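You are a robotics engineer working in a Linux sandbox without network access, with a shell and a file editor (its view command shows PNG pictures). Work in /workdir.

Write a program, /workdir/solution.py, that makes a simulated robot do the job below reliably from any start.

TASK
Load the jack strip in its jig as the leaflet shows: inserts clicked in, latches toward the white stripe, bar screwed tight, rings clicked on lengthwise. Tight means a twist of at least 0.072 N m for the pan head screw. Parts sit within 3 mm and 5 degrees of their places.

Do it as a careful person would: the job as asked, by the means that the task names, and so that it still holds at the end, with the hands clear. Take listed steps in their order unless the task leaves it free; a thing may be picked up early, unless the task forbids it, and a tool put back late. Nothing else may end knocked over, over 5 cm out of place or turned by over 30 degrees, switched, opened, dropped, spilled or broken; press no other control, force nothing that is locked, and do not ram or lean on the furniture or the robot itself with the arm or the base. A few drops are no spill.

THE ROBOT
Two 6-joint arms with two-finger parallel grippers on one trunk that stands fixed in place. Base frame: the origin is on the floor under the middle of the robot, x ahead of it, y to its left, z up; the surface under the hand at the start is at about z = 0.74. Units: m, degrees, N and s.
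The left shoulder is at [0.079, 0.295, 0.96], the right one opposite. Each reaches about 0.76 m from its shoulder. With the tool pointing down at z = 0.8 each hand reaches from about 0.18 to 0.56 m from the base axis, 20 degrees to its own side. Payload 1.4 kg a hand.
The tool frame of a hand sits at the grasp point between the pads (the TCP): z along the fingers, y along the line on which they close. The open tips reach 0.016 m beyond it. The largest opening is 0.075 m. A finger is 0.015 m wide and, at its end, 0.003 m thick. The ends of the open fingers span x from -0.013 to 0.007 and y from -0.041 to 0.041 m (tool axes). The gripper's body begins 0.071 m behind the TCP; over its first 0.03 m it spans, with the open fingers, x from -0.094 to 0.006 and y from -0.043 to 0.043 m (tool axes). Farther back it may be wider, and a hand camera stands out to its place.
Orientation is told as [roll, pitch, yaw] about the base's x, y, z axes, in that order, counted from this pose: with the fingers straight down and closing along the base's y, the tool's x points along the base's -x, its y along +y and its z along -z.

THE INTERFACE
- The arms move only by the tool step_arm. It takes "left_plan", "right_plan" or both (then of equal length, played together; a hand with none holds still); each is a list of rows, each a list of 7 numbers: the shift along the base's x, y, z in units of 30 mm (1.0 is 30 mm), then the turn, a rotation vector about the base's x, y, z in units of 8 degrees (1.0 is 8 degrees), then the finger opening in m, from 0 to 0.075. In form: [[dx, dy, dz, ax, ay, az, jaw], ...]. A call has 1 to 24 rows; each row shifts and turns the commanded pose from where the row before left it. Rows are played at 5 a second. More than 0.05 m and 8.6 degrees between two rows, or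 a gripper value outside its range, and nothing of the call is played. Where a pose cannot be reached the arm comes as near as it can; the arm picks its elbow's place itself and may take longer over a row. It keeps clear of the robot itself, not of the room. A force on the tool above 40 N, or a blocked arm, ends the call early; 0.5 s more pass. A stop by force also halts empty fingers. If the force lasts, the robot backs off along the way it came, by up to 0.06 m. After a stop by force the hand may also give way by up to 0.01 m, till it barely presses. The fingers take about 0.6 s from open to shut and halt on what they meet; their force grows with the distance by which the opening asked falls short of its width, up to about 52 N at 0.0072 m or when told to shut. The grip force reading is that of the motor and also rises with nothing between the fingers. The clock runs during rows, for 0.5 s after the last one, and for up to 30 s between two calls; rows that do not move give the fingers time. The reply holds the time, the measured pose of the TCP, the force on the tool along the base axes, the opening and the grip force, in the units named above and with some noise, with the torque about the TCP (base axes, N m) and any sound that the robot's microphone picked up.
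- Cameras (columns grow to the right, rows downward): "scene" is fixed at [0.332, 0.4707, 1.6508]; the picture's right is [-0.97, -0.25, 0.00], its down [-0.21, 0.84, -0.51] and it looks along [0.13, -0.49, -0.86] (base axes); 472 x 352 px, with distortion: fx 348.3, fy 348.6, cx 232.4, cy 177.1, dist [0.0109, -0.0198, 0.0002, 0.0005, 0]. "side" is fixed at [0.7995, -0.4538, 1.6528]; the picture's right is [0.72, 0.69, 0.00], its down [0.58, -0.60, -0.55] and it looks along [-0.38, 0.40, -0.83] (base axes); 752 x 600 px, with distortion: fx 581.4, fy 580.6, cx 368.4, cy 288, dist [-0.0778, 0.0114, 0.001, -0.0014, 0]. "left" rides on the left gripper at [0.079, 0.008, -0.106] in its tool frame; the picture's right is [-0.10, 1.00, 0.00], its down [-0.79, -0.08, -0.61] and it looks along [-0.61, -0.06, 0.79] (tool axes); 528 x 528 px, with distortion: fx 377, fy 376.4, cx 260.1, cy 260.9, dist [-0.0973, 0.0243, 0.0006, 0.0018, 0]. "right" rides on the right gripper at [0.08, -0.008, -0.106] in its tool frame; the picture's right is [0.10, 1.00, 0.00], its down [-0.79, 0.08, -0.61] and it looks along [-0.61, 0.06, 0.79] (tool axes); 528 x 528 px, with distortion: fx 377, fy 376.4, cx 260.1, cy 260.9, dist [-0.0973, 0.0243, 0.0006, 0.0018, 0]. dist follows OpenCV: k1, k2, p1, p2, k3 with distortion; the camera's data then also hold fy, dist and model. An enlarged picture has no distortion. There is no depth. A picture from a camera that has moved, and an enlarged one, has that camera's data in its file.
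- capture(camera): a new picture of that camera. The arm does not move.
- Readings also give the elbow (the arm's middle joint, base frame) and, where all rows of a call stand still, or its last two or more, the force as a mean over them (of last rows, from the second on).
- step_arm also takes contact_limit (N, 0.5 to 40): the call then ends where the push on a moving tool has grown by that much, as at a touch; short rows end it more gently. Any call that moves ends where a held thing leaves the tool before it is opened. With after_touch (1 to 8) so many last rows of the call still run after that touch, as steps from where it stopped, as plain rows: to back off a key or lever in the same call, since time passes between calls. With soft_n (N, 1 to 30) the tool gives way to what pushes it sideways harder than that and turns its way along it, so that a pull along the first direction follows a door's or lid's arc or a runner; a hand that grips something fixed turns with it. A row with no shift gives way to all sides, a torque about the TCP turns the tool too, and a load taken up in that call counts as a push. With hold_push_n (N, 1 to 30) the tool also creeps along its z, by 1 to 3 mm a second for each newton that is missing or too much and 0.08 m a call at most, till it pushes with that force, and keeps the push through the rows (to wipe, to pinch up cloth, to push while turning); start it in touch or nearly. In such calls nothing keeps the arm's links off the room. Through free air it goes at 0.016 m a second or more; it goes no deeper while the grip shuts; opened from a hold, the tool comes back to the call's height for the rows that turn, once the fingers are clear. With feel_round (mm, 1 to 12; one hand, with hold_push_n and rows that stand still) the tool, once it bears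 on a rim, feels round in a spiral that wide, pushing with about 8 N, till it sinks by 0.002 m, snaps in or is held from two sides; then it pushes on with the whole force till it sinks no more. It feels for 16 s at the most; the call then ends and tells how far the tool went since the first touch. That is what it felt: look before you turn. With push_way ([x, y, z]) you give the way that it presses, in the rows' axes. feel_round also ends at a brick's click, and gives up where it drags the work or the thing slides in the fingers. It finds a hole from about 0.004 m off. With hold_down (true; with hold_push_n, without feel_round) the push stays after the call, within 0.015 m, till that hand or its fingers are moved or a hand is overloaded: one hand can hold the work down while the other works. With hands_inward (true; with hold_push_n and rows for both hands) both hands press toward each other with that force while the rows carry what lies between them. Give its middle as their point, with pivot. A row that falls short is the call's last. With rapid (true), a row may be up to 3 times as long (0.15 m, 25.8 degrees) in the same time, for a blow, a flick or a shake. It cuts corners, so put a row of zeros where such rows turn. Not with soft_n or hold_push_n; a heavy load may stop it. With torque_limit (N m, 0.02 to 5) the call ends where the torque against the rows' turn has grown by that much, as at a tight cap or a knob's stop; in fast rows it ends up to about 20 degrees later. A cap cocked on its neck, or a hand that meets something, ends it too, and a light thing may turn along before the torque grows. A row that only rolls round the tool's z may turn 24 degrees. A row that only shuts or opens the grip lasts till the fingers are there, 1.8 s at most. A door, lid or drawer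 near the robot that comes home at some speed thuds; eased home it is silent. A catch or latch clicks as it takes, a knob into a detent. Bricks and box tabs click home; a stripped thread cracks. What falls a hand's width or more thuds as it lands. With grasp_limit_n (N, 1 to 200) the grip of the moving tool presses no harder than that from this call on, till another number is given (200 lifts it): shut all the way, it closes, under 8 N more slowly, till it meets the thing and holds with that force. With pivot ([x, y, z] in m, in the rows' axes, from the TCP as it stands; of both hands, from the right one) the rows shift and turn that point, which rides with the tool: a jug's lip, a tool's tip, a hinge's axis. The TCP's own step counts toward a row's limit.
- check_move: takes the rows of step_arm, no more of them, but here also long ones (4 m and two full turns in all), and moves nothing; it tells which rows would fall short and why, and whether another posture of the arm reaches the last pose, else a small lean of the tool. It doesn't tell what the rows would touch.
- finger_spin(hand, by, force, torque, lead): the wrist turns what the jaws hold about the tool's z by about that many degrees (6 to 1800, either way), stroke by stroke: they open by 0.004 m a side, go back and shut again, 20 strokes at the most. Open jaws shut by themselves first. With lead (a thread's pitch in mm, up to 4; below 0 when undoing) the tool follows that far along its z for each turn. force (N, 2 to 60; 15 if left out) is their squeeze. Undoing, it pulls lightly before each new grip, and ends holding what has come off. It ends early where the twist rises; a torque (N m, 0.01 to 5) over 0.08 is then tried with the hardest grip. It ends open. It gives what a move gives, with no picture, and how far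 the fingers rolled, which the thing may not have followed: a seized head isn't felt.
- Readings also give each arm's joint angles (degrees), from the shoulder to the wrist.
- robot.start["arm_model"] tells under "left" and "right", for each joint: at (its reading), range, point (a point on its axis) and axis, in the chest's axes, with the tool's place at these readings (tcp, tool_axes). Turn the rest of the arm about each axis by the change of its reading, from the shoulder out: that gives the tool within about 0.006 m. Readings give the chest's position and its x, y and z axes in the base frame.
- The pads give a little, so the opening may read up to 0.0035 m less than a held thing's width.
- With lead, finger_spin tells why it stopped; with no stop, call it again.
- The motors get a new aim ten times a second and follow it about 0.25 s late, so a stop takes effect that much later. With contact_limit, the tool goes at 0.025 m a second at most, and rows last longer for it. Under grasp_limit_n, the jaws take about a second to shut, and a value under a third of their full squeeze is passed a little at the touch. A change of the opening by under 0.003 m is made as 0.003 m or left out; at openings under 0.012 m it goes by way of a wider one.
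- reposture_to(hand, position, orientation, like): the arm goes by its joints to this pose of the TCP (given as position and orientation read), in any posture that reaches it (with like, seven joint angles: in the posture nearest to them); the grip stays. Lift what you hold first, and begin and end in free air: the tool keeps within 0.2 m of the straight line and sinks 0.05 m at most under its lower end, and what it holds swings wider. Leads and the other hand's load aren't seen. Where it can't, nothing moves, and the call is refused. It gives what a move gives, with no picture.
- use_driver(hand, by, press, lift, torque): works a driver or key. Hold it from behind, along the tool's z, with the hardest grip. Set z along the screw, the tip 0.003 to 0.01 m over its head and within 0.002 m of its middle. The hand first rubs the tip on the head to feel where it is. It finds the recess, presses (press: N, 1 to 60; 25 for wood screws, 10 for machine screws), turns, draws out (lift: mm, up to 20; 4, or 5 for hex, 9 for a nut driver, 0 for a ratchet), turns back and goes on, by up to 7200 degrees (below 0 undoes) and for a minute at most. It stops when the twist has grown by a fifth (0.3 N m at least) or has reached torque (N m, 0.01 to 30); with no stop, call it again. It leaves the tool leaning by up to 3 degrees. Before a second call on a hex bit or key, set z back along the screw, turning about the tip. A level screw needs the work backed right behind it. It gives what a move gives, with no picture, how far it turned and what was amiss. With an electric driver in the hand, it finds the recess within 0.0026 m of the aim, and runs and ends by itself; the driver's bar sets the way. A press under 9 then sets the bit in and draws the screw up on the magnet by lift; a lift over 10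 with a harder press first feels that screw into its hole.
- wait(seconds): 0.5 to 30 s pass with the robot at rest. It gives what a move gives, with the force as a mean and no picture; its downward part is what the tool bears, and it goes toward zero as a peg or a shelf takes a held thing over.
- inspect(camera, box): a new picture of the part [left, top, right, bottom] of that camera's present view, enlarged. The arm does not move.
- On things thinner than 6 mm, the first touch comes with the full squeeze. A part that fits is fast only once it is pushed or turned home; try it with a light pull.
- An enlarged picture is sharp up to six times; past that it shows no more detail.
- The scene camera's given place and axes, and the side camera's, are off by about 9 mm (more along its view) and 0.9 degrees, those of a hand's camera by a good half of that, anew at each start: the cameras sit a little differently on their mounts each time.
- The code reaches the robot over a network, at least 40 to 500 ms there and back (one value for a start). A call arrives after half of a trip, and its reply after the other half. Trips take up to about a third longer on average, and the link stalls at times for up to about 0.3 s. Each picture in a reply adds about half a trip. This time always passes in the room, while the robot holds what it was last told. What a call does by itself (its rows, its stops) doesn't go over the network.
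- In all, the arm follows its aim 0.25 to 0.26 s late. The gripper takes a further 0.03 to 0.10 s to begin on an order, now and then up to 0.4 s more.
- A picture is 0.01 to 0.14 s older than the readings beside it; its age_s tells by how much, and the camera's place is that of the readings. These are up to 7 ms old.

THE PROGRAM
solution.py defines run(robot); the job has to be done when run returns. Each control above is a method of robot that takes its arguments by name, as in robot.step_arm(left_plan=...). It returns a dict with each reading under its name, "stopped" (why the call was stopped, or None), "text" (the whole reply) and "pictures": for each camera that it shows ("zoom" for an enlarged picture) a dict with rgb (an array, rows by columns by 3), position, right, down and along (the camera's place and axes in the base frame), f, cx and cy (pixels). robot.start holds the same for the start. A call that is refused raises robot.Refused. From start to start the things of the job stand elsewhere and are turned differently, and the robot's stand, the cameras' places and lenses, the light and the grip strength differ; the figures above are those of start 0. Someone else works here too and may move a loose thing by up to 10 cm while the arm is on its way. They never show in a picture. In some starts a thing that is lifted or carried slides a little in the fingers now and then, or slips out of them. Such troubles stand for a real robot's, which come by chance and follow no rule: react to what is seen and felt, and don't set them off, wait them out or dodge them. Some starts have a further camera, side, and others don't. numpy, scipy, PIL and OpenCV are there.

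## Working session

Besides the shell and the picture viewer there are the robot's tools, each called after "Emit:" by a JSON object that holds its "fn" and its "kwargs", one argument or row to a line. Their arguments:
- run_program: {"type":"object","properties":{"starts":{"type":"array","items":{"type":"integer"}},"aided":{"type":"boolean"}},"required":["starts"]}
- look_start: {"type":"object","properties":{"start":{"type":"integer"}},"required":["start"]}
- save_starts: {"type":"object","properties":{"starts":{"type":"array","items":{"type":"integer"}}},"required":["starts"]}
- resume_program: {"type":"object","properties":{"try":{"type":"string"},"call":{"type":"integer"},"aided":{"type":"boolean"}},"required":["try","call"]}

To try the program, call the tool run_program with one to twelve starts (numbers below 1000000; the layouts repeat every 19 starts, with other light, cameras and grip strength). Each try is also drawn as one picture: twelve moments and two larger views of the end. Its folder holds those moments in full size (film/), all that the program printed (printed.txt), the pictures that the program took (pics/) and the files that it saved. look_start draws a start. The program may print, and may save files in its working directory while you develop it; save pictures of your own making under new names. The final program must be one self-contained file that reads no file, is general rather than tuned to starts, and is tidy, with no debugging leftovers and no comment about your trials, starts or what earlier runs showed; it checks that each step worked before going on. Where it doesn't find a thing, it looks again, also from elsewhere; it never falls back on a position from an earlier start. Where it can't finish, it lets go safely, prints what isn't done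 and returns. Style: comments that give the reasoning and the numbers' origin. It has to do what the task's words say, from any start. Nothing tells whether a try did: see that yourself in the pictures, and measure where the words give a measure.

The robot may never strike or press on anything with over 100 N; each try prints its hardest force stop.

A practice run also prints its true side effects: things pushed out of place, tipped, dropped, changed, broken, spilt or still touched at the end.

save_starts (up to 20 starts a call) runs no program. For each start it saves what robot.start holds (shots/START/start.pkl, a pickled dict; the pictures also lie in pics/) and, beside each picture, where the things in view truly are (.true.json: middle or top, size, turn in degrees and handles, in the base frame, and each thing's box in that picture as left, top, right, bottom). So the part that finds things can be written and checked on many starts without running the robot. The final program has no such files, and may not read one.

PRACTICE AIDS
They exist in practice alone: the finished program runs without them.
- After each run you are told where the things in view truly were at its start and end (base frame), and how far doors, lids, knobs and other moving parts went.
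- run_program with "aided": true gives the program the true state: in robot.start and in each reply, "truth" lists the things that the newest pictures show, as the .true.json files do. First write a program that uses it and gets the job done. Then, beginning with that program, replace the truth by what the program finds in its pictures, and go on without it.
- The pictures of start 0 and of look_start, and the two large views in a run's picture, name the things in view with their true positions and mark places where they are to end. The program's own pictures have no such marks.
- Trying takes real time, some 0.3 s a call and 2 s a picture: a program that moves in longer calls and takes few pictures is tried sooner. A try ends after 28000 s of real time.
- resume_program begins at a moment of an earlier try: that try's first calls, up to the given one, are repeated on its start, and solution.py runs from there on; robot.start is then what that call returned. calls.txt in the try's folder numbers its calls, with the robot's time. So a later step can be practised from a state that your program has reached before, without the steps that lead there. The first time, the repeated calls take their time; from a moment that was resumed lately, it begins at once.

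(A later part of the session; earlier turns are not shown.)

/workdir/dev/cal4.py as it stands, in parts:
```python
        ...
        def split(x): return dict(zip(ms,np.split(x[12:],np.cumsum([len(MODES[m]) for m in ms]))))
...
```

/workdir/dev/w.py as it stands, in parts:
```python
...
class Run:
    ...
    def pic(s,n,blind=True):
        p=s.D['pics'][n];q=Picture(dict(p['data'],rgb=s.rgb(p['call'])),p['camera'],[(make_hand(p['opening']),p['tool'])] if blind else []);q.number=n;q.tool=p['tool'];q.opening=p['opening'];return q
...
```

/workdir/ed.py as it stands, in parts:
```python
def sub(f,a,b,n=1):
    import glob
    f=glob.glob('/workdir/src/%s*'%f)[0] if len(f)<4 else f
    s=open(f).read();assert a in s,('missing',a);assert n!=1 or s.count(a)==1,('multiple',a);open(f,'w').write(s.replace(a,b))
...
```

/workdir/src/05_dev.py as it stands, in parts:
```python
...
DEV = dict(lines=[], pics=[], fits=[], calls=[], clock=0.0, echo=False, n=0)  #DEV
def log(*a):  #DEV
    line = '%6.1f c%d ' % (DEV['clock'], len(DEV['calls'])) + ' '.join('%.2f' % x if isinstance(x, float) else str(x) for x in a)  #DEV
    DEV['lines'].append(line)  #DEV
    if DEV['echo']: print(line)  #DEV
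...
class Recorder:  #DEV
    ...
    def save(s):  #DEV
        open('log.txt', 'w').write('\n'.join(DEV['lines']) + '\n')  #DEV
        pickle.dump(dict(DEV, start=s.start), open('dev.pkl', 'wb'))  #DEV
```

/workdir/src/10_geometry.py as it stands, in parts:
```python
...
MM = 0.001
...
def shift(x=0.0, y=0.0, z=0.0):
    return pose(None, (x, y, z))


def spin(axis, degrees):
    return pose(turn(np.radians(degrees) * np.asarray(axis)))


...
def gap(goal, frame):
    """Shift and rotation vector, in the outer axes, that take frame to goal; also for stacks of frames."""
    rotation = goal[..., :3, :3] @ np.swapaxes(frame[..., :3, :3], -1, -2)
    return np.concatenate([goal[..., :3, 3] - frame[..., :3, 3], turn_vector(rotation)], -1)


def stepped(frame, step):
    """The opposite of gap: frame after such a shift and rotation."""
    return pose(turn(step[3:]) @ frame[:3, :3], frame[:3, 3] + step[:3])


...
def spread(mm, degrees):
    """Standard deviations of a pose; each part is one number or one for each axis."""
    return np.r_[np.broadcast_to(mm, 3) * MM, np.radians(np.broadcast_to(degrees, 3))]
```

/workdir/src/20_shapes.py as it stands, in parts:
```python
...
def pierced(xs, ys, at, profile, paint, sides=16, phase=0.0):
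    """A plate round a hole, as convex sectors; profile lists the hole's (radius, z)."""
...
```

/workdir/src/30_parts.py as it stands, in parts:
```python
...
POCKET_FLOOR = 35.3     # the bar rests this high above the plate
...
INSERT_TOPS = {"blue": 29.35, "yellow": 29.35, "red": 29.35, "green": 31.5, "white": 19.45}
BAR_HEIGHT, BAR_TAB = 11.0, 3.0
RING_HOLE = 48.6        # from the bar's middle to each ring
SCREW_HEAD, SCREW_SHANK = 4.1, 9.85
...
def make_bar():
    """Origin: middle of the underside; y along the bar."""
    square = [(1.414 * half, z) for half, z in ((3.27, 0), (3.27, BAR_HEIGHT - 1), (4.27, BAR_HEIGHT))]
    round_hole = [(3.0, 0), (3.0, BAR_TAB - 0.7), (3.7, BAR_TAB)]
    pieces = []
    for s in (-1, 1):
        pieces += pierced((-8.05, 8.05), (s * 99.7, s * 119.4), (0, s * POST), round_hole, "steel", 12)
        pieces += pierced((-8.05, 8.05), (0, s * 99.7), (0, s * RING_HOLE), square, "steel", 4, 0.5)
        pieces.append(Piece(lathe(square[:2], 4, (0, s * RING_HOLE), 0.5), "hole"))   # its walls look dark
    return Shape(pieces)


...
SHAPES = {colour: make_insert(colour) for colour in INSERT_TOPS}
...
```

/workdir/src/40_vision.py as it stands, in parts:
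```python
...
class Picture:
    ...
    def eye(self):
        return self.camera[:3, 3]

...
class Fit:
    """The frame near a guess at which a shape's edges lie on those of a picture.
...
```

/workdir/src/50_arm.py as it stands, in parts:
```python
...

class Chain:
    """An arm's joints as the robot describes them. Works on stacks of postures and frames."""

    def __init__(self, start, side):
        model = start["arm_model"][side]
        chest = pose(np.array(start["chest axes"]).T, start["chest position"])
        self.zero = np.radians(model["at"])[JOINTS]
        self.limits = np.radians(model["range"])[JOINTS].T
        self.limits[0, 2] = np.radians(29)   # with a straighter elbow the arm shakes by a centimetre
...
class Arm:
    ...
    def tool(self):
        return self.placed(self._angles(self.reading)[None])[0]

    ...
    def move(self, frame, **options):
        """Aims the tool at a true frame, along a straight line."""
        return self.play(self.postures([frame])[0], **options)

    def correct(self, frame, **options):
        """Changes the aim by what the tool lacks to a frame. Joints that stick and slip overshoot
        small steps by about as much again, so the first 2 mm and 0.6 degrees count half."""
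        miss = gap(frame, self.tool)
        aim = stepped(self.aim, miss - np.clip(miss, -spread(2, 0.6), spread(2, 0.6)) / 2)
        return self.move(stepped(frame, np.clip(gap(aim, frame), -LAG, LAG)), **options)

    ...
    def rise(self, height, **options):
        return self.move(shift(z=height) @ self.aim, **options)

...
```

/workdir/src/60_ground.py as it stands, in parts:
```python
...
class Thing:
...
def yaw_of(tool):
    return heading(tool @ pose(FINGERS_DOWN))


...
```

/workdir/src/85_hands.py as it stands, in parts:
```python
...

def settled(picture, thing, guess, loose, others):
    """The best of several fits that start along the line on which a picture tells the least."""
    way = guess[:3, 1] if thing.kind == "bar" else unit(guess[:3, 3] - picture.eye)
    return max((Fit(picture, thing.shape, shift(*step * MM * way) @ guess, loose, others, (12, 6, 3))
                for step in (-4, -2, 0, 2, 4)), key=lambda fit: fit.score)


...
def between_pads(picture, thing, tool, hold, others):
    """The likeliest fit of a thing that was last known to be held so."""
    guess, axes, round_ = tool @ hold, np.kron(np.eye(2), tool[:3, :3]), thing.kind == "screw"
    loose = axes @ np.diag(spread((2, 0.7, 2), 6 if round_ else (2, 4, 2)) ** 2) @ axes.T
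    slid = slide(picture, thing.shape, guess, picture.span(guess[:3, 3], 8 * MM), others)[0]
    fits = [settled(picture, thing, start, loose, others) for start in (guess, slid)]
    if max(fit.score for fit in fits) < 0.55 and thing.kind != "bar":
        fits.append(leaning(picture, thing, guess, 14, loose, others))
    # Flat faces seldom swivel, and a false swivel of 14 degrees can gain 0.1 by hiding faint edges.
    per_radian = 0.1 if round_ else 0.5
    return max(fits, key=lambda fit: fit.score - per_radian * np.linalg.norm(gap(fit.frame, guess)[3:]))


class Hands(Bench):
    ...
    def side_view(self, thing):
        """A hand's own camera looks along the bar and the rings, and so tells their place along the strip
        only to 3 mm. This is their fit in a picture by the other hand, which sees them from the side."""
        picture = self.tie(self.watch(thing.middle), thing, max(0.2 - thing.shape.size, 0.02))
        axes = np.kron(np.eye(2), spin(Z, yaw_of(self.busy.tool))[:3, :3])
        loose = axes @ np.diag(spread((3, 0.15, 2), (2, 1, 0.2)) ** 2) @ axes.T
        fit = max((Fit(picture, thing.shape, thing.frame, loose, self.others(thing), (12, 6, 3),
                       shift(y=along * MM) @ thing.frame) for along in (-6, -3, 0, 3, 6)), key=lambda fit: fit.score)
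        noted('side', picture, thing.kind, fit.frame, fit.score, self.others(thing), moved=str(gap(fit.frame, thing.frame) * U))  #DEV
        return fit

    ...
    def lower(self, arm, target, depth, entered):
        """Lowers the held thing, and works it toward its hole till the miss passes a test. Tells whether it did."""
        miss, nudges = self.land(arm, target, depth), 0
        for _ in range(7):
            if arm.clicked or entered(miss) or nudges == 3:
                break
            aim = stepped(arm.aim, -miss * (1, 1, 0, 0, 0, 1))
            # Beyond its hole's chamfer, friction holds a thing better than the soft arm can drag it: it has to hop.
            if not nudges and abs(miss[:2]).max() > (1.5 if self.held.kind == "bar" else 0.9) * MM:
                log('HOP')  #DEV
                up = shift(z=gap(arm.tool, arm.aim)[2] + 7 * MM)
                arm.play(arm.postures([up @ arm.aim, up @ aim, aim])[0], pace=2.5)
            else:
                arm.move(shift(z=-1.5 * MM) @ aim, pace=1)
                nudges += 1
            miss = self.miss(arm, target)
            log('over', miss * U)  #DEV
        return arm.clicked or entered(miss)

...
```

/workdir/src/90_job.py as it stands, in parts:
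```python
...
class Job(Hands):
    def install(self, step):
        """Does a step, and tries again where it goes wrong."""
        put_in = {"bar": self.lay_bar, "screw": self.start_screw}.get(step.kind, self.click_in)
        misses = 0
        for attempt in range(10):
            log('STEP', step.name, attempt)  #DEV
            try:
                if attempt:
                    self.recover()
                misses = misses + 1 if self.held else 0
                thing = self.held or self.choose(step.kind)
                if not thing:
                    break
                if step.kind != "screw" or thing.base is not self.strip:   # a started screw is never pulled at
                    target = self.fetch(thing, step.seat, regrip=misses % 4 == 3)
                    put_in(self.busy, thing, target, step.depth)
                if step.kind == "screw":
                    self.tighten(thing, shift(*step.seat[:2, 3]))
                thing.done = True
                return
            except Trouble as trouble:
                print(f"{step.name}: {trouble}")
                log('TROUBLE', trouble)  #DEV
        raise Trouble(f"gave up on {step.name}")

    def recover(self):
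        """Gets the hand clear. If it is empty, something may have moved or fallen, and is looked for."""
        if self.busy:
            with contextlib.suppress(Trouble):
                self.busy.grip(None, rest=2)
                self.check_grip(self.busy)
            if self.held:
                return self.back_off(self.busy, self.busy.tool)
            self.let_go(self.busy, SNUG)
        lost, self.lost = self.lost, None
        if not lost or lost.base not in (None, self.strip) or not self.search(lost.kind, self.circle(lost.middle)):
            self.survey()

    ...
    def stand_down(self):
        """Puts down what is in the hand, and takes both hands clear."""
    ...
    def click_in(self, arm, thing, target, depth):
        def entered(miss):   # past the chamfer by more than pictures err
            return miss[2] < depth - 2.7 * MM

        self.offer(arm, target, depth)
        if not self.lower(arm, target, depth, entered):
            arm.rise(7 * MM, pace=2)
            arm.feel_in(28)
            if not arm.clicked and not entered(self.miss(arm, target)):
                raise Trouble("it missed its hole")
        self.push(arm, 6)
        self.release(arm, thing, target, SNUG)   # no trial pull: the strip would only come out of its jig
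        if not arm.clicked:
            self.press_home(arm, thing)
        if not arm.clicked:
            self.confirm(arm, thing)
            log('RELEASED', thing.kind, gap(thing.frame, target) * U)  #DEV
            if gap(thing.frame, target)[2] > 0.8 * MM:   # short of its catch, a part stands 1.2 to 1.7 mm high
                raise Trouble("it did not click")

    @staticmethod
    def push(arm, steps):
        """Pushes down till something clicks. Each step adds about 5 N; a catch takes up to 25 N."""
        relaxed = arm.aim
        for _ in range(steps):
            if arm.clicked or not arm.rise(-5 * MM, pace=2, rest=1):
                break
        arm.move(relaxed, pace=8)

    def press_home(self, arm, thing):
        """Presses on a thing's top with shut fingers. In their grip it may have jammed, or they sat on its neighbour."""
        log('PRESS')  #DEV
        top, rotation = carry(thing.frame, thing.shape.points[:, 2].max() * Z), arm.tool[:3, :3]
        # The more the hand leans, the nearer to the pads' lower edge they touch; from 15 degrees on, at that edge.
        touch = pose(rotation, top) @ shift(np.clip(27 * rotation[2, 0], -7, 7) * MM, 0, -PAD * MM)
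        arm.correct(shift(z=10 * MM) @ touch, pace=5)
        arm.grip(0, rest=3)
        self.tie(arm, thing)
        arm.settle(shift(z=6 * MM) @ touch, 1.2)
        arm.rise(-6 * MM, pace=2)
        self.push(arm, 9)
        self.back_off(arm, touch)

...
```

```bash
cd /workdir/dev; for r in ../runs/019_start* ../runs/020_start*; do echo -n "${r#../runs/}: "; grep -h "TRUE cable supp" $r/log.txt | awk '{printf "%s ", $11}'; echo; done; cat ../src/70_bench.py
```

```text
019_start35: 0 0 0 0 1 1 0 0 0 2 1 1 1 0 1 1 1 2 2 1 1 1 0 1 0 0 1 1 1 1 1 1 1 1 1 2 2 2 2 1 0 1 1 1 1 2 2 1 1 1 1 0 0 1 0 0 1 0 0 0 0 0 0 
019_start36: 0 0 1 1 2 2 2 2 2 2 2 1 0 0 0 0 0 1 0 0 0 1 
019_start37: 0 1 1 5 5 5 4 5 5 5 5 5 3 3 3 3 3 3 3 3 3 3 3 3 3 3 3 3 3 3 3 3 1 1 2 2 3 2 1 1 0 0 0 0 1 0 1 1 0 0 0 1 0 
019_start38: 0 0 0 0 0 1 1 1 1 1 1 1 2 1 1 2 0 1 0 1 2 2 1 1 1 1 1 1 1 1 1 1 1 1 1 1 1 1 1 1 1 1 1 1 1 1 0 0 0 1 1 1 0 0 0 0 1 
019_start39: 0 0 0 3 3 1 0 0 2 1 1 1 1 0 0 0 0 1 1 1 0 0 0 1 0 0 
019_start40: 0 0 1 1 1 1 1 1 2 2 2 2 2 1 0 1 1 2 2 2 2 1 1 1 1 2 2 2 0 0 0 0 0 0 0 0 1 
019_start41: 0 
019_start42: 0 0 0 2 2 1 0 0 1 2 1 1 1 1 1 1 1 1 1 1 1 1 1 1 1 1 1 2 1 1 1 1 1 1 1 1 1 2 1 1 1 1 0 0 2 1 0 0 0 1 1 1 1 1 1 0 0 0 0 1 1 0 0 0 0 1 0 0 1 0 
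019_start43: 0 0 2 2 0 0 2 1 1 1 1 1 1 1 1 1 1 1 0 0 0 0 0 1 1 0 1 1 0 0 0 2 0 
019_start44: 0 0 0 1 1 1 1 1 1 1 0 1 0 0 0 1 0 1 1 1 1 0 2 1 1 1 2 1 2 2 1 1 2 2 1 1 0 0 0 0 0 0 0 0 1 0 
019_start45: 0 0 0 4 4 0 0 3 2 2 2 1 1 2 1 0 1 0 1 0 0 1 1 0 0 0 0 1 
019_start46: 0 1 1 3 3 2 0 0 0 1 1 0 1 1 1 0 0 1 1 0 0 0 0 0 1 0 1 1 1 0 0 0 0 2 
020_start35: 0 0 1 1 1 1 1 1 2 2 2 3 2 3 3 3 4 3 3 0 0 0 0 0 
020_start37: 0 1 1 4 4 4 4 4 4 3 4 4 4 5 5 4 4 5 5 5 5 0 0 0 
020_start39: 0 0 1 2 2 2 1 1 2 2 3 3 3 3 2 2 2 3 3 3 3 0 0 0 0 
020_start40: 0 0 0 3 1 1 1 1 2 2 2 3 3 3 3 3 0 0 0 
020_start42: 0 0 0 0 1 1 1 0 0 2 2 2 3 3 3 3 4 4 4 4 0 0 0 
020_start44: 0 0 2 2 1 3 3 3 4 5 5 15 1 1 1 1 1 1 3 3 3 3 3 4 5 6 5 5 6 6 6 6 6 5 4 4 0 0 0 0 
# ---------------------------------------------------------------------------
# The bench: getting about, calibrating and finding things
# ---------------------------------------------------------------------------

FAINT, GOOD, CLEAR = 0.35, 0.42, 0.55    # right fits score 0.5 to 0.8, wrong ones mostly under 0.35


def convincing(fit, thing):
    """A shiny screw mirrors what is round it, which wipes out part of its outline."""
    return fit.score > (0.33 if thing.kind == "screw" else GOOD)


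def at_rest(mm, degrees, askew=False):
    """How loose a thing at rest is: it may be shifted and turned, but lying flat it has a known tilt."""
    return spread(mm, 10) if askew else spread(mm, (0.6, 0.6, degrees))


def resting(kind):
    """The frames in which a thing can rest with its middle over the origin, the usual one first."""
    turns = [np.eye(4), spin(X, 90), spin(X, -90), spin(Y, 90), spin(Y, -90), spin(X, 180)]
    turns = {"bar": [np.eye(4), spin(Y, 90), spin(Y, 180)], "ring": turns[1::2],
             "screw": [spin(X, 79), spin(X, 180)]}.get(kind, turns)   # a screw lies on its head's rim and its tip
    frames = []
    for frame in turns[:1 if kind in HOLDERS else None]:
        corners = carry(frame, SHAPES[kind].points)
        middle = (corners.min(0) + corners.max(0)) / 2
        frames.append(shift(-middle[0], -middle[1], TABLE - corners[:, 2].min()) @ frame)
    return frames


def dropped(ground, shape, turns, eye, point):
    """For each turn, the frame of a shape as low on the line from an eye through a point as the ground allows."""
    line = eye + np.outer((TABLE + np.arange(0, 0.1, MM) - eye[2]) / (point - eye)[2], point - eye)
    moves, cloud, frames = np.array([shift(*place) for place in line]), shape.cloud(4 * MM), []
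    for frame in turns:
        along = moves @ pose(frame[:3, :3]) @ shift(*-shape.middle)
        frames.append(along[(ground.room(along, cloud, [0])[0] > -MM / 2).argmax()])
    return frames


def eased(first, second, degrees):
    """Postures from one to another, on average so many degrees apart, that start and end slowly."""
    count = int(np.degrees(abs(second - first).max()) / degrees) + 2
    return first + np.outer(1 - np.cos(np.linspace(0, np.pi, count + 1)[1:]), second - first) / 2


class Bench:
    def __init__(self, robot):
        self.arms = [Arm(robot, side) for side in ("left", "right")]
        self.strip = Thing("strip", np.eye(4))
        self.things = [self.strip]
        self.clutter = None       # cells of the ground that hold something unknown, or were never seen
        self.table_colour = {}
        self.swings = itertools.cycle((0, 30, -30))   # each sweep looks from other sides than the last
        self.busy = None          # the arm that is over the bench; the other one waits at its side
        self.watcher = None       # the other arm, while it has come out to look on
        self.held = None          # the thing in the busy hand
        self.lost = None          # a thing that was not where it should be
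        self.hold, self.width = None, None   # its frame in the tool's, and its width between the pads

    def others(self, *things):
        return [thing for thing in self.things if thing not in things]

    def ground(self, *without):
        return Ground(self.others(self.held, *without), self.clutter)

    # --- getting about

    def go(self, arm, goal=None, jaw=None):
        """Up, across by the joints (a straight line could leave the arm's reach), and down to a frame.
        With no frame, to the arm's waiting place at its side."""
        arm.anchor()
        if goal is None:
            goal = arm.stand @ shift(0.22, 0.45 * arm.outward, 0.95) @ facing(30 * arm.outward, 0)
        points, ground = hand_cloud(arm, arm.opening, arm.opening if jaw is None else jaw), self.ground()
        if self.held and arm is self.busy:
            points = np.vstack([points, carry(self.hold, self.held.shape.cloud(5 * MM))])
        corners = np.array([arm.aim, arm.aim, goal, goal])
        for height in corners[:, 2, 3].min() + np.arange(0, 0.2, 0.01):
            corners[1:3, 2, 3] = np.maximum(corners[1:3, 2, 3], height)
            postures = arm.postures(corners)[0]
            if ground.room(arm.placed(eased(*postures[1:3], 1)), points, [10]).min() > 10 * MM:
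                break
        log('travel', arm.side, 'height', height * 1e3)  #DEV
        way = np.vstack([eased(first, second, 5) for first, second in zip(postures, postures[1:])])
        if not arm.play(way, jaw=jaw, rest=1):
            raise Trouble(f"the {arm.side} arm was stopped on its way")

    def travel(self, arm, goal=None, jaw=None):
        """Makes an arm the busy one, with the other out of its way, and takes it to a frame."""
        if self.watcher:
            self.go(self.watcher)
            self.watcher = None
        if self.busy not in (None, arm):
            self.go(self.busy)
        self.busy = arm
        self.go(arm, goal, jaw)

    def park(self, arm):
        self.travel(arm)
        self.busy = None

    def watch(self, point):
        """Brings the idle hand's camera to bear on a point, its fingers 0.25 m from it. Returns that arm."""
        if not self.watcher:
            arm = self.watcher = self.arms[self.busy is self.arms[0]]
            sight = carry(arm.mount, 0.4 * unit(np.array([0, -0.12, 1])))
            self.go(arm, shift(*point) @ facing(-50 * arm.outward, -25) @ shift(*-sight), WIDE_OPEN)
        return self.watcher

    def vantage(self, arm, point, distance, yaw=None):
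        """Goes where the camera sees a point from above, in the half of its view that the fingers leave free."""
        choices = list(itertools.product(range(-120, 121, 15), range(-40, 11, 10)))
        sight = carry(arm.mount, distance * unit(np.array([0, -0.33, 1])))
        frames = [shift(*point) @ pose(arm.stand[:3, :3]) @ facing(*choice) @ shift(*-sight) for choice in choices]
        slack = arm.postures(frames)[1]
        yaws, tilts = np.transpose(choices)
        costs = abs(tilts) + (0.1 * abs(yaws) if yaw is None else abs(yaws - yaw)) + 1000 * (slack < 6)
        if costs.min() > 1000:
            return False
        self.travel(arm, frames[costs.argmin()])
        return True

    # --- calibrating

    def calibrate(self):
        for arm in self.arms:
            self.park(arm)
        for arm in self.arms:
            self.find_fingers(arm)
            self.find_strip(arm)
            # Turning the hand far both ways tells the wrist's errors from the camera's.
            for yaw, along, distance in ((-90, 0.02, 0.22), (-40, 0.0, 0.3), (30, 0.09, 0.22), (100, 0.06, 0.24)):
                point = along * arm.outward * Y
                if self.vantage(arm, point, distance, yaw * arm.outward):
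                    self.sight_strip(arm, arm.look(point, 0.24), [np.eye(4)])
            if len(arm.sightings) < 3:
                raise Trouble(f"the {arm.side} camera can't make out the strip")

    def find_fingers(self, arm):
        """The fingers show how the camera sits on the hand. They stand out best against bare table."""
        for x, y in ((0.3, 0.5), (0.3, 0.1), (0.45, 0.55)):
            self.travel(arm, arm.stand @ shift(x, y * arm.outward, 0.88) @ facing(0, 10), jaw=WIDE_OPEN)
            picture, tool = arm.look(arm.tool[:3, 3], 0.16, past_fingers=False), arm.tool
            guesses = [shift(*depth * MM * unit(tool[:3, 3] - picture.eye)) @ tool for depth in (-12, -6, 0, 6, 12)]
            fit = best_fit(picture, SHAPES["fingers"], guesses, 60, spread(6, 0.4))
            noted('fingers', picture, 'fingers', fit.frame, fit.score)  #DEV
            if fit.score > GOOD:
                return arm.learn_fingers(picture, fit)
        raise Trouble(f"the {arm.side} camera can't make out its fingers")

    def find_strip(self, arm):
        """The jig is the one big wooden thing on the bench."""
        for x, y in ((0.5, 0.0), (0.38, 0.0), (0.6, 0.0), (0.5, 0.2), (0.5, -0.1)):
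            if not self.vantage(arm, carry(arm.stand, (x, y * arm.outward, TABLE_IN_BASE)), 0.38, 0):
                continue
            picture = arm.look()
            self.table_colour[arm] = np.median(picture.rgb[~silhouette(picture, picture.blinds, 10)], axis=0)
            wood = paint_masks(picture, self.table_colour[arm])["wood"]
            for middle, length, _, bearing in blobs(picture, wood, -15 * MM):
                guesses = [shift(*middle[:2]) @ spin(Z, bearing + side) for side in (90, -90)]
                if length > 200 and self.sight_strip(arm, arm.look(middle, 0.32), guesses):
                    return
        raise Trouble("the strip is nowhere to be seen")

    def sight_strip(self, arm, picture, guesses):
        shape, loose = self.strip.shape, spread(20, 5)
        fit = best_fit(picture, shape, guesses, 40, loose)
        # A fit that is off by one port or by half a turn still looks fair, so those rivals get their chance.
        rivals = [fit.frame @ spin(Z, yaw) @ shift(y=ports * PITCH * MM)
                  for yaw in ((0,) if arm.sightings else (0, 180)) for ports in (-1, 0, 1)]
        fit = max((Fit(picture, shape, rival, loose, reaches=(12, 6, 3)) for rival in rivals), key=lambda fit: fit.score)
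        noted('sight', picture, 'strip', fit.frame, fit.score)  #DEV
        if fit.score > 0.5:
            arm.learn_strip(picture, fit)
        return fit.score > 0.5

    # --- finding things

    def missing(self, kind):
        if kind in HOLDERS:
            return self.missing(HOLDERS[kind][0]) and all(thing.kind != kind for thing in self.things)
        return sum(thing.kind == kind for thing in self.things) < COUNTS[kind]

    def sweep(self):
        """Takes each camera over its half of the bench, from the front and from the sides. Yields the arm."""
        stations = [(x, 0.24, 0) for x in (0.32, 0.47, 0.62)] + [(0.47, 0.06, 90), (0.5, 0.4, 90), (0.5, 0.24, -90)]
        swing = next(self.swings)
        for arm in sorted(self.arms, key=lambda arm: arm is not self.busy):
            for x, y, yaw in stations:
                point = carry(arm.stand, (x, y * arm.outward, TABLE_IN_BASE))
                if self.vantage(arm, point, 0.36, (yaw + swing) * arm.outward):
                    yield arm

    def circle(self, point):
        """Takes the nearer camera round a point. Yields the arm."""
        arm = self.arms[int(point[1] < 0)]
        for yaw in (0, 105, -75):
            if self.vantage(arm, point * (1, 1, 0), 0.28, yaw * arm.outward):
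                yield arm

    def survey(self):
        """Finds anew all that is not on the strip, and maps what else stands about."""
        self.things = [thing for thing in self.things if self.strip in (thing, thing.base)]
        views = []
        for arm in self.sweep():
            picture = arm.look()
            log('scan p%d' % picture.number)  #DEV
            for kind in ("blue", "red", "green", "yellow", *HOLDERS, "bar", "white"):   # the plainest colours first
                for patch in self.patches(arm, picture, kind, PAINTS):
                    if self.missing(kind):
                        self.identify(arm, arm.look(patch[0], SHAPES[kind].size + 0.07), kind, patch, False)
            views.append((picture, paint_masks(picture, self.table_colour[arm])["table"]))
        self.map_clutter(views)

    def search(self, kind, stations):
        """Looks for a thing that has strayed. It may lie any way round, and on top of other things."""
        shape = SHAPES[kind]
        alike = (shape.paint, "unknown", *ALIKE.get(shape.paint, ()))
        for arm in stations:
            for middle, _, _ in self.patches(arm, arm.look(), kind, alike)[:4]:
                self.vantage(arm, middle, 0.18 + shape.size / 2, yaw_of(arm.tool))
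                picture = arm.look(middle, shape.size + 0.09)
                for patch in self.patches(arm, picture, kind, alike)[:2]:
                    if self.identify(arm, picture, kind, patch, True):
                        return True
        return False

    def patches(self, arm, picture, kind, paints):
        """The blobs of a kind's colour that these paints on known things don't account for, the likeliest first."""
        shape, found = SHAPES[kind], []
        margin = int(picture.span(picture.places(picture.size / 2, TABLE), 2 * MM)) + 2
        known = silhouette(picture, self.things + picture.blinds, margin, paints)
        fresh = paint_masks(picture, self.table_colour[arm])[shape.paint] & ~known
        # A small thing may be seen end-on or across its diagonal; of a long one, an end may be hidden.
        shortest, longest = np.multiply((0.4, 1.9) if shape.size < 0.05 else (0.5, 1.2), shape.size / MM)
        for middle, length, width, bearing in blobs(picture, fresh, TABLE + 10 * MM):
            ahead = carry(inverse(arm.stand), middle)[0]
            if shortest < length < longest and np.linalg.norm(middle - picture.eye) < 0.47 and 0.2 < ahead < 0.76:
                found.append((-width, (middle, length, bearing)))
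        return [patch for _, patch in sorted(found, key=lambda pair: pair[0])]

    def identify(self, arm, picture, kind, patch, fallen):
        """Tries a kind's shape on a patch: in its usual pose, then in the others, and if fallen, in any at all."""
        (middle, length, bearing), shape = patch, SHAPES[kind]
        rests, ground = resting(kind), Ground(self.things if fallen else [])
        yaws, middles = range(0, 360, 15), [middle]
        if shape.size > 0.05:   # a long patch tells the bearing, but may be cut short at either end
            spare = (shape.pieces[0].radius if kind in HOLDERS else shape.size / 2) - length / 2 * MM
            yaws, middles = [bearing + 90], [middle + carry(spin(Z, bearing), side * spare * X) for side in (-1, 0, 1)]
        families = [[spin(Z, yaw) @ rest for rest in some for yaw in yaws] for some in (rests[:1], rests[1:]) if some]
        if fallen and shape.size < 0.05:
            families.append([pose(matrix) for matrix in Rotation.random(900, random_state=0).as_matrix()])
        choices = []
        for rank, turns in enumerate(families):
            guesses = [guess for point in middles for guess in dropped(ground, shape, turns, picture.eye, point)]
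            loose = at_rest(5, 15, rank == 2)
            fit = best_fit(picture, shape, guesses, picture.span(middle, 12 * MM), loose, self.things, 3 + 3 * rank)
            choices.append((fit.score - 0.05 * rank, rank, fit))   # the more poses are tried, the luckier the best
            # Steel stands out so little that the bar never fits clearly.
            if fit.score > (GOOD if kind == "bar" else CLEAR) or (fit.score < GOOD and not fallen):
                break
        _, rank, fit = max(choices, key=lambda choice: choice[0])
        thing = self.adopt(arm, picture, kind, fit, GOOD + 0.03 * rank)
        if thing:
            thing.askew = rank == 2
        if thing and kind in HOLDERS:
            self.read_holder(arm, picture, thing)
        return thing

    def read_holder(self, arm, picture, holder):
        """A holder has two holes, 50 mm apart. The two kinds look alike but for what stands in them."""
        kind, depth = HOLDERS[holder.kind]
        for guess in (holder.frame @ shift(0, y * MM, -depth * MM) for y in (-25, 25)):
            fit = best_fit(picture, SHAPES[kind], [guess, guess @ spin(Z, 90)], picture.span(guess[:3, 3], 4 * MM),
                           at_rest(1, 10), self.things)
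            thing = self.missing(kind) and self.adopt(arm, picture, kind, fit, GOOD)
            if thing:
                thing.base = holder
        if self.things[-1] is holder:
            self.things.pop()

    def adopt(self, arm, picture, kind, fit, least):
        """Adds a thing to those known if it fits the picture well enough in shape and in colour."""
        thing = Thing(kind, fit.frame)
        pixels = np.argwhere(silhouette(picture, [thing], 0))[::7]
        rays = picture.rays(pixels[:, ::-1])
        own, rest = (cast_all(things, picture.eye, rays)[0] for things in ([thing], self.things + picture.blinds))
        painted = paint_masks(picture, self.table_colour[arm])[thing.shape.paint][tuple(pixels[own < rest].T)].sum()
        noted('adopt', picture, kind, fit.frame, fit.score, self.things, share=painted / (len(pixels) + 1))  #DEV
        twice = any(np.linalg.norm(other.middle - thing.middle) < 0.45 * thing.shape.size
                    for other in self.things if other.kind == kind)
        if fit.score > least and painted > 0.3 * len(pixels) and not twice:
            self.things.append(thing)
            self.check_latch(picture, thing)
            return thing

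    def check_latch(self, picture, thing):
        """An insert's two ends differ only by the latch and two cut corners: weigh those edges."""
        if thing.kind not in INSERT_TOPS:
            return
        totals = []
        for frame in (thing.frame, thing.frame @ spin(Z, 180)):
            outline = Outline(picture, thing.shape, frame, self.others(thing), spacing=3)
            offsets, evidence = outline.profiles(picture, 4)
            support = (evidence * np.exp(-0.5 * (offsets / 1.5) ** 2)).max(1)
            totals.append((support - np.where(outline.border, 0.25, 0.08)).sum() / len(support) * 100)
        thing.sure += totals[0] - totals[1]
        noted('latch', picture, thing.kind, thing.frame, totals[0] - totals[1], self.others(thing))  #DEV
        if thing.sure < 0:
            thing.frame, thing.sure = thing.frame @ spin(Z, 180), -thing.sure

    def map_clutter(self, views):
        """A spot is free if, from anywhere, the table or a known thing shows behind a point 12 mm above it."""
        cells = np.moveaxis(np.indices(Ground.CELLS), 0, -1)[::2, ::2] * MM + Ground.CORNER
        points = np.dstack([cells, np.full(cells.shape[:2], TABLE + 12 * MM)])
        free = np.zeros(cells.shape[:2], bool)
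        for picture, table in views:
            clear = (table | silhouette(picture, self.things, 5)) & ~silhouette(picture, picture.blinds, 5)
            pixels = picture.pixels(points)
            inside = picture.holds(pixels)
            free[inside] |= clear[tuple(pixels[inside].round().astype(int).T[::-1])]
        clutter = cv2.morphologyEx((~free).astype(np.uint8), cv2.MORPH_OPEN, np.ones((3, 3)))
        self.clutter = np.kron(clutter, np.ones((2, 2))) > 0
        cv2.imwrite('ground.png', ((self.ground().heights[::-1, ::-1] - TABLE) * 4000 + 30).clip(0, 255).astype(np.uint8))  #DEV
```

```bash
cd /workdir && cat ed.py && cp -r src old/src5 && cat > e.py <<'E'
from ed import *
sub('30','RING_HOLE = 48.6 ','RING_HOLE = 50.0 ')
sub('30','BAR_HEIGHT, BAR_TAB = 11.0, 3.0','BAR_HEIGHT, BAR_TAB = 10.8, 3.0')
sub('30','((3.27, 0), (3.27, BAR_HEIGHT - 1), (4.27, BAR_HEIGHT))','((3.2, 0), (3.2, BAR_HEIGHT - 1), (4.2, BAR_HEIGHT))')
sub('30','pierced((-8.05, 8.05), (s * 99.7, s * 119.4)','pierced((-8, 8), (s * 100, s * 119.5)')
sub('30','pierced((-8.05, 8.05), (0, s * 99.7)','pierced((-8, 8), (0, s * 100)')
sub('85','''    guess, axes, round_ = tool @ hold, np.kron(np.eye(2), tool[:3, :3]), thing.kind == "screw"
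    loose = axes @ np.diag(spread((2, 0.7, 2), 6 if round_ else (2, 4, 2)) ** 2) @ axes.T
''','''    guess, round_ = tool @ hold, thing.kind == "screw"
    loose = along_axes(tool, spread((2, 0.7, 2), 6 if round_ else (2, 4, 2)))
    if thing.kind == "bar":   # the flat pads tell the roll of so thin a thing better than pictures do
        loose = along_axes(guess, spread((0.7, 2, 2), (4, 0.05, 2)))
''')
sub('85','''def settled(picture''','''def along_axes(frame, deviations):
    """The covariance for standard deviations along and about a frame's axes."""
    axes = np.kron(np.eye(2), frame[:3, :3])
    return axes @ np.diag(deviations ** 2) @ axes.T


def settled(picture''')
sub('85','''        axes = np.kron(np.eye(2), spin(Z, yaw_of(self.busy.tool))[:3, :3])
        loose = axes @ np.diag(spread((3, 0.15, 2), (2, 1, 0.2)) ** 2) @ axes.T
''','''        loose = along_axes(spin(Z, yaw_of(self.busy.tool)), spread((3, 0.15, 2), (0.05, 2, 0.2)))
''')
sub('85','''            aim = stepped(arm.aim, -miss * (1, 1, 0, 0, 0, 1))
            # Beyond its hole's chamfer, friction holds a thing better than the soft arm can drag it: it has to hop.
            if not nudges and abs(miss[:2]).max() > (1.5 if self.held.kind == "bar" else 0.9) * MM:
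                log('HOP')  #DEV
                up = shift(z=gap(arm.tool, arm.aim)[2] + 7 * MM)
''','''            way = -miss * (1, 1, 0, 0, 0, 1)
            # Beyond its hole's chamfer, friction holds a thing better than the soft arm can drag it: it has to hop.
            if not nudges and abs(miss[:2]).max() > 0.9 * MM and miss[2] > depth - 0.7 * MM:
                log('HOP')  #DEV
                aim, up = stepped(arm.aim, damped(way)), shift(z=gap(arm.tool, arm.aim)[2] + 7 * MM)
''')
sub('85','arm.move(shift(z=-1.5 * MM) @ aim, pace=1)','arm.move(shift(z=-1.5 * MM) @ stepped(arm.aim, way), pace=1)')
sub('50','''        """Changes the aim by what the tool lacks to a frame. Joints that stick and slip overshoot
        small steps by about as much again, so the first 2 mm and 0.6 degrees count half."""
        miss = gap(frame, self.tool)
        aim = stepped(self.aim, miss - np.clip(miss, -spread(2, 0.6), spread(2, 0.6)) / 2)
''','''        """Changes the aim by what the tool lacks to a frame."""
        aim = stepped(self.aim, damped(gap(frame, self.tool)))
''')
sub('50','''class Chain:''','''def damped(step):
    """Joints that stick and slip overshoot small steps by as much again, so the first 2 mm and 0.6 degrees count half."""
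    return step - np.clip(step, -spread(2, 0.6), spread(2, 0.6)) / 2


class Chain:''')
sub('90','''> 0.8 * MM:   # short of its catch, a part stands 1.2 to 1.7 mm high''','''> 0.4 * MM:   # short of its catch, a part stands about 1 mm high''')
sub('90','''    def push(arm, steps):
        """Pushes down till something clicks. Each step adds about 5 N; a catch takes up to 25 N."""
        relaxed = arm.aim
        for _ in range(steps):
            if arm.clicked or not arm.rise(-5 * MM, pace=2, rest=1):
                break
''','''    def push(arm, steps, steady=False):
        """Pushes down till something clicks. Each step adds about 5 N; a catch takes up to 25 N.
        The arm bends aside under this load; steady steers against that."""
        relaxed, start = arm.aim, arm.tool
        for _ in range(steps):
            step = shift(*steady * gap(start, arm.tool)[:2], -5 * MM)
            if arm.clicked or not arm.move(step @ arm.aim, pace=2, rest=1):
                break
''')
sub('90','self.push(arm, 9)','self.push(arm, 7, steady=True)   # a catch does not take a part that leans by 5 degrees')
sub('90','''            except Trouble as trouble:
                print(f"{step.name}''','''            except self.mishaps as trouble:
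                print(f"{step.name}''')
sub('70','''        self.strip = Thing("strip", np.eye(4))
''','''        self.mishaps = (Trouble, robot.Refused)
        self.strip = Thing("strip", np.eye(4))
''')
import re
p='/workdir/src/90_job.py';s=open(p).read();s=s.replace('contextlib.suppress(Trouble)','contextlib.suppress(*self.mishaps)');open(p,'w').write(s)
sub('95','''    except Trouble as trouble:
        print(trouble)
    finally:
        job.stand_down()
        robot.save()  #DEV
''','''    except Exception as trouble:   # whatever it was, the hands have to let go and get clear
        print(trouble)
        import traceback; traceback.print_exc(file=__import__('sys').stdout)  #DEV
    robot.save()  #DEV
    job.stand_down()
    robot.save()  #DEV
''')
E
python3 e.py && cat src/00_head.py src/10_geometry.py src/80_plans.py src/60_ground.py
```

```text
def sub(f,a,b,n=1):
    import glob
    f=glob.glob('/workdir/src/%s*'%f)[0] if len(f)<4 else f
    s=open(f).read();assert a in s,('missing',a);assert n!=1 or s.count(a)==1,('multiple',a);open(f,'w').write(s.replace(a,b))
def between(f,a,b,new):
    import glob
    f=glob.glob('/workdir/src/%s*'%f)[0]
    s=open(f).read();i=s.index(a);j=s.index(b,i+1) if b else len(s);open(f,'w').write(s[:i]+new+s[j:])
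import contextlib
import copy
import itertools

import cv2
import numpy as np
from scipy.optimize import least_squares
from scipy.spatial import ConvexHull
from scipy.spatial.transform import Rotation

# ---------------------------------------------------------------------------
# Poses (4 x 4 matrices, metres)
# ---------------------------------------------------------------------------

MM = 0.001
X, Y, Z = np.eye(3)
FINGERS_DOWN = np.diag([-1.0, 1.0, -1.0])   # tool axes at orientation [0, 0, 0]


def unit(v):
    return v / np.maximum(np.linalg.norm(v, axis=-1, keepdims=True), 1e-12)


def turn(vector):
    """Rotation matrix of a rotation vector."""
    return cv2.Rodrigues(np.asarray(vector, float))[0]


def turn_vector(matrix):
    return Rotation.from_matrix(matrix).as_rotvec()


def pose(rotation=None, position=(0, 0, 0)):
    out = np.eye(4)
    if rotation is not None:
        out[:3, :3] = rotation
    out[:3, 3] = position
    return out


def shift(x=0.0, y=0.0, z=0.0):
    return pose(None, (x, y, z))


def spin(axis, degrees):
    return pose(turn(np.radians(degrees) * np.asarray(axis)))


def inverse(frame):
    return pose(frame[:3, :3].T, -frame[:3, :3].T @ frame[:3, 3])


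def carry(frame, points):
    return np.asarray(points) @ frame[:3, :3].T + frame[:3, 3]


def gap(goal, frame):
    """Shift and rotation vector, in the outer axes, that take frame to goal; also for stacks of frames."""
    rotation = goal[..., :3, :3] @ np.swapaxes(frame[..., :3, :3], -1, -2)
    return np.concatenate([goal[..., :3, 3] - frame[..., :3, 3], turn_vector(rotation)], -1)


def stepped(frame, step):
    """The opposite of gap: frame after such a shift and rotation."""
    return pose(turn(step[3:]) @ frame[:3, :3], frame[:3, 3] + step[:3])


def angle_between(a, b):
    return np.degrees(np.arccos(np.clip(unit(a) @ unit(b), -1, 1)))


def lean(frame):
    return angle_between(frame[:3, 2], Z)


def heading(frame):
    return np.degrees(np.arctan2(frame[1, 0], frame[0, 0]))


def spread(mm, degrees):
    """Standard deviations of a pose; each part is one number or one for each axis."""
    return np.r_[np.broadcast_to(mm, 3) * MM, np.radians(np.broadcast_to(degrees, 3))]


# ---------------------------------------------------------------------------
# Planning: which hand takes a thing, how, and where it sets it down
# ---------------------------------------------------------------------------

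HOVER = 25 * MM   # a hand takes its close looks from this far above where it grips or lets go
REGRIP = 8.0      # what setting a thing down on its way costs, in the units of Grips.costs


def grip_sites(kind):
    """A point of the thing, the hand's yaws, the width there, the point's x and z in the tool's frame, a cost."""
    if kind == "bar":   # held anywhere but at its middle, it droops
        return [((0, 0, 7), (90,), 16.1, (0, 12), 0)]
    if kind == "ring":
        return [((0, 0, 30), (0,), 12, (0, 10), 0), ((0, 0, 22), (90,), 30, (0, 12), 4)]
    if kind == "screw":   # the jaws spit out a head that is less than 3 mm inside the pads' edges
        places = ((0, 10), 0), ((2.5, 11.2), 1), ((-3, 11.2), 1), ((0, 12), 4), ((3.3, 12.4), 7), ((-4, 12.4), 7)
        return [((0, 0, SCREW_SHANK + 2), (0,), 9, place, cost) for place, cost in places]
    if kind == "white":
        return [((0, 0, 28.5), (0, 90, 180, -90), 9.4, (0, 12), 1),
                ((0, 0, 15), (90, -90), 21, (0, 12), 0), ((0, 0, 15), (0, 180), 16.4, (0, 12), 0)]
    top = INSERT_TOPS[kind]
    return [((0, 0, top - 5), (90, -90), 21, (0, 12), 0), ((0, 0, top - 2.5), (90, -90), 21, (0, 12), 2.5),
            ((0, 0, top - 8), (0, 180), 16.4, (0, 12), 0)]


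class Grips:
    """All the ways in which a hand can hold one kind of thing."""

    def __init__(self, kind):
        ways = [(shift(*np.multiply(point, MM)) @ facing(yaw, tilt) @ shift(-x * MM, 0, -z * MM), width * MM, cost)
                for point, yaws, width, (x, z), cost in grip_sites(kind) for yaw in yaws for tilt in range(-180, 180, 5)]
        self.frames, self.widths, self.dislikes = map(np.array, zip(*ways))
        self.alike = np.array([spin(Z, yaw) for yaw in range(0, 360, {"bar": 180, "ring": 180, "screw": 15}.get(kind, 360))])

    def only(self, frame, width):
        """The one grip in which the thing is held now."""
        grips = copy.copy(self)
        grips.frames, grips.widths, grips.dislikes = frame[None], np.array([width]), np.zeros(1)
        return grips

    def costs(self, arm, ground, frames, spare):
        """For each frame of the thing and each grip: the cost, and the tool's frame. The jaws open spare a side."""
        tools = np.array(frames)[:, None, None] @ self.alike @ self.frames[:, None]
        lean = np.degrees(np.arccos(np.clip(-tools[..., 2, 2], -1, 1)))
        costs = np.where((lean < 62) & (abs(tools[..., 2, 1]) < 0.35), (lean / 30) ** 2, np.inf)
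        costs += 30 * abs(tools[..., 2, 1])
        # From low down the camera sees glare, and tells distances along the bench badly.
        elevation = np.degrees(np.arcsin(tools[..., 2, :3] @ unit(arm.mount[:3, 3])))
        costs += (np.maximum(25 - elevation, 0) / 7) ** 2
        for rise in (0, HOVER):
            open_ = np.isfinite(costs)
            if open_.any():
                slack = arm.postures(shift(z=rise) @ tools[open_])[1]
                costs[open_] += np.where(slack > 1, (np.maximum(12 - slack, 0) / 6) ** 2, np.inf)
        for width in np.unique(self.widths):
            open_ = np.isfinite(costs) & (self.widths == width)[:, None]
            if open_.any():
                rooms = ground.room(tools[open_], hand_cloud(arm, width - MM, width + 2 * spare), [0, 2, 5]) / MM
                costs[open_] += np.where(rooms[0] > -4, (2, 0.4, 0.15) @ np.clip(-rooms, 0, 8), np.inf)
        best = costs.argmin(-1)
        return costs.min(-1), np.take_along_axis(tools, best[..., None, None, None], 2)[:, :, 0]


GRIPS = {kind: Grips(kind) for kind in (*INSERT_TOPS, "bar", "ring", "screw")}
ROOMY, SNUG = 6 * MM, 3 * MM   # how far each jaw stands off a thing on the table, and in the strip


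class Route:
    """The cheapest way to get a thing to its seat, if need be by way of stops where it is gripped anew."""

    def __init__(self, arms, ground, kind, seat, stops):
        self.arms, self.ground, self.grips, self.shape = arms, ground, GRIPS[kind], SHAPES[kind]
        self.seat, self.stops = seat, list(stops)
        seating = [self.grips.costs(arm, ground, [seat], SNUG)[0][0] for arm in arms]
        self.onward = 2 * np.array(seating) + self.grips.dislikes   # by arm and grip; the seat matters most
        if self.stops:
            stopping = np.stack([self.grips.costs(arm, ground, stops, ROOMY)[0] for arm in arms], 1)
            for _ in range(3):
                self.from_stops = (stopping + self.onward).min((1, 2)) + REGRIP
                by_stops = (stopping + self.from_stops[:, None, None]).min(0) + self.grips.dislikes
                self.onward = np.minimum(self.onward, by_stops)

    def taking(self, frame):
        """Cost, arm, tool frame and width of the best grip on the thing where it lies."""
        # Far from the strip a thing may seem to lie some millimetres too low, and the table with it.
        sunk = shift(z=min(carry(frame, self.shape.points)[:, 2].min() - TABLE, 0))
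        choices = []
        for arm, onward in zip(self.arms, self.onward):
            costs, tools = self.grips.costs(arm, self.ground, [inverse(sunk) @ frame], ROOMY)
            costs = costs[0] + onward
            choices.append((costs.min(), arm, sunk @ tools[0, costs.argmin()], self.grips.widths[costs.argmin()]))
        return min(choices, key=lambda choice: choice[0])

    def leaving(self, arm, hold, width, doubt=0):
        """Where a thing that is held so goes next, and whether that is its seat, which costs doubt more."""
        grips = self.grips.only(inverse(hold), width)
        costs, tools = grips.costs(arm, self.ground, [self.seat], SNUG)
        choices = [(2 * costs[0, 0] + doubt, tools[0, 0] @ hold, True)]
        if self.stops:
            costs, tools = grips.costs(arm, self.ground, self.stops, ROOMY)
            costs = costs[:, 0] + np.minimum(self.from_stops, 1000)
            choices.append((costs.min(), tools[costs.argmin(), 0] @ hold, False))
        log('leaving', [c[0] for c in choices])  #DEV
        cost, target, seated = min(choices, key=lambda choice: choice[0])
        if np.isinf(cost):
            raise Trouble("there is no way to set it down")
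        return target, seated


# ---------------------------------------------------------------------------
# Room to move: a map of how high things stand
# ---------------------------------------------------------------------------

class Thing:
    def __init__(self, kind, frame):
        self.kind, self.shape, self.frame = kind, SHAPES[kind], frame
        self.base = None      # the strip or holder that it sits in
        self.sure = 0.0       # evidence that an insert's latch is on the side that its frame says
        self.askew = False    # it leans on something
        self.done = False

    def __iter__(self):
        return iter((self.shape, self.frame))

    @property
    def middle(self):
        return carry(self.frame, self.shape.middle)


class Ground:
    """The height of what stands on the bench, in cells of a millimetre."""

    CORNER, CELLS = np.array([-0.35, -0.6]), (650, 1200)

    def __init__(self, things, clutter=None):
        self.heights = np.full(self.CELLS, TABLE, np.float32)
        if clutter is not None:
            self.heights[clutter] += 32 * MM   # as thick as a screwdriver's handle
        pieces = [carry(frame, piece.points) for shape, frame in things for piece in shape.pieces]
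        known = np.full(self.CELLS, TABLE, np.float32)
        for corners in sorted(pieces, key=lambda corners: corners[:, 2].max()):
            cv2.fillConvexPoly(known, cv2.convexHull(np.stack(self.cells(corners)[::-1], -1)), corners[:, 2].max())
        self.heights = np.maximum(self.heights, known)
        self.widened = {}

    @classmethod
    def cells(cls, points):
        cells = np.clip(((points[..., :2] - cls.CORNER) / MM).round(), 0, np.array(cls.CELLS) - 1).astype(np.int32)
        return cells[..., 0], cells[..., 1]

    def within(self, margin):
        """The greatest height within margin millimetres of each cell."""
        if margin not in self.widened:
            disc = cv2.getStructuringElement(cv2.MORPH_ELLIPSE, (2 * margin + 1,) * 2)
            self.widened[margin] = cv2.dilate(self.heights, disc)
        return self.widened[margin]

    def room(self, frames, points, margins):
        """For each margin (mm) and frame: how far the points, carried by it, stay above what is near."""
        rooms = []
        for batch in np.array_split(np.asarray(frames, np.float32), len(frames) // 200 + 1):
            carried = points.astype(np.float32) @ np.swapaxes(batch[:, :3, :3], 1, 2) + batch[:, None, :3, 3]
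            cells = self.cells(carried)
            rooms.append([(carried[..., 2] - self.within(margin)[cells]).min(1) for margin in margins])
        return np.hstack(rooms)

    def roomiest(self, spots):
        """Of some spots, those farthest from anything first."""
        free = cv2.distanceTransform((self.heights < TABLE + MM).astype(np.uint8), cv2.DIST_L2, 3)
        return spots[np.argsort(-np.minimum(free[self.cells(spots)], 80), kind="stable")]


def hand_cloud(arm, *openings):
    """Points on the fingers at these openings, on the gripper's body and on the camera."""
    points = [Shape([Piece(block((-94, 6), (-45, 45), (-101, -50)), "black")]).cloud(12 * MM),
              carry(arm.mount, block((-15, 15), (-15, 15), (-25, 5)) * MM)]
    for opening in openings:
        pieces, half = finger_pieces(opening + 1.5 * MM, "black"), opening / MM / 2
        # Behind its pad a finger has a heel that touches things sooner than its looks suggest.
        pads = [Piece(block(xs, (s * half, s * (half + 3.5)), zs), "black")
                for xs, zs in (((-8, 7), (10.5, PAD)), ((-16, 7), (2, 10.5))) for s in (-1, 1)]
        points += [Shape(pads + pieces[:2]).cloud(2.5 * MM), Shape(pieces[2:]).cloud(7 * MM)]
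    points = np.vstack(points)
    return points[np.unique((points / MM).round(), axis=0, return_index=True)[1]]


def yaw_of(tool):
    return heading(tool @ pose(FINGERS_DOWN))


def facing(yaw, tilt):
    """The tool's frame at orientation [0, tilt, yaw]. A tilt below 0 lowers the camera."""
    return spin(Z, yaw) @ spin(Y, tilt) @ pose(FINGERS_DOWN)
```

```bash
cd /workdir/dev; cat > t10.py <<'E'
from w import *
for s in (35,37,39,40,42,44):
    R=Run('020_start%d'%s)
    L=open(R.dir+'/log.txt').read().split('\n')
    for i,l in enumerate(L):
        if 'RELEASED bar' in l:
            n=int(L[i-1].split()[4][1:]);f=[f for f in R.fits if f['pic']==n][-1]
            g=[g for g in R.fits if g['pic']<n and g['tag']=='side'][-1]['frame']
            p=R.pic(n);o=[(SHAPES[a],b) for a,b in f['others']]
            tgt=shift(z=POCKET_FLOOR*MM)
            for roll in (0,15,-15):
                guess=shift(z=abs(roll)/15*2*MM)@tgt@spin(Y,roll)
                loose=spread((0.3,3,2),(2,0.05 ,0.2))
                fit=max((Fit(p,SHAPES['bar'],guess,loose,o,(12,6,3),shift(y=a*MM)@guess) for a in (-6,-3,0,3,6)),key=lambda f:f.score)
                print(s,n,roll,gap(fit.frame,tgt)*U,'%.3f %.3f'%(fit.score,fit.support.mean()))
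E
python3 t10.py
```

```text
35 132 0 [ 0.12 -0.59  0.52  0.06  0.   -0.08] 0.564 0.444
35 132 15 [-0.14  0.52 -0.52  0.03 15.    0.03] 0.489 0.333
35 132 -15 [  0.15  -1.9    2.5    0.02 -15.    -0.07] 0.483 0.332
37 202 0 [ 0.02 -0.02  0.05  0.14  0.    0.02] 0.491 0.356
37 202 15 [-0.17  1.2  -1.18  0.08 15.    0.04] 0.430 0.289
37 202 -15 [  0.07  -0.93   1.79   0.04 -15.    -0.01] 0.438 0.299
39 205 0 [ 0.1  -0.28  0.43  0.11  0.   -0.05] 0.547 0.424
39 205 15 [-0.14  0.96 -0.74  0.13 15.    0.01] 0.480 0.322
39 205 -15 [  0.13  -1.36   2.31   0.02 -15.    -0.03] 0.464 0.314
40 106 0 [ 0.08 -0.73  0.35  0.04 -0.   -0.06] 0.601 0.452
40 106 15 [-0.06 -0.12 -0.23 -0.08 15.    0.01] 0.362 0.248
40 106 -15 [  0.1   -1.64   2.11  -0.01 -15.    -0.01] 0.499 0.328
42 154 0 [ 0.08 -0.17  0.51  0.03 -0.   -0.07] 0.491 0.376
42 154 15 [-0.16  0.91 -0.73 -0.1  15.    0.02] 0.437 0.288
42 154 -15 [  0.09  -0.93   2.4    0.01 -15.     0.01] 0.424 0.287
44 126 0 [ 0.11  0.11  1.77  0.26  0.   -0.04] 0.451 0.315
44 126 15 [-0.01  0.2   1.31  0.35 15.    0.03] 0.301 0.215
44 126 -15 [  0.16  -1.19   3.74   0.51 -15.    -0.12] 0.467 0.377
44 227 0 [ 0.1  -0.85  0.72  0.07  0.   -0.05] 0.509 0.395
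44 227 15 [-0.15  0.31 -0.45  0.09 15.    0.04] 0.455 0.306
44 227 -15 [  0.15  -1.89   2.61  -0.   -15.    -0.08] 0.439 0.304
```

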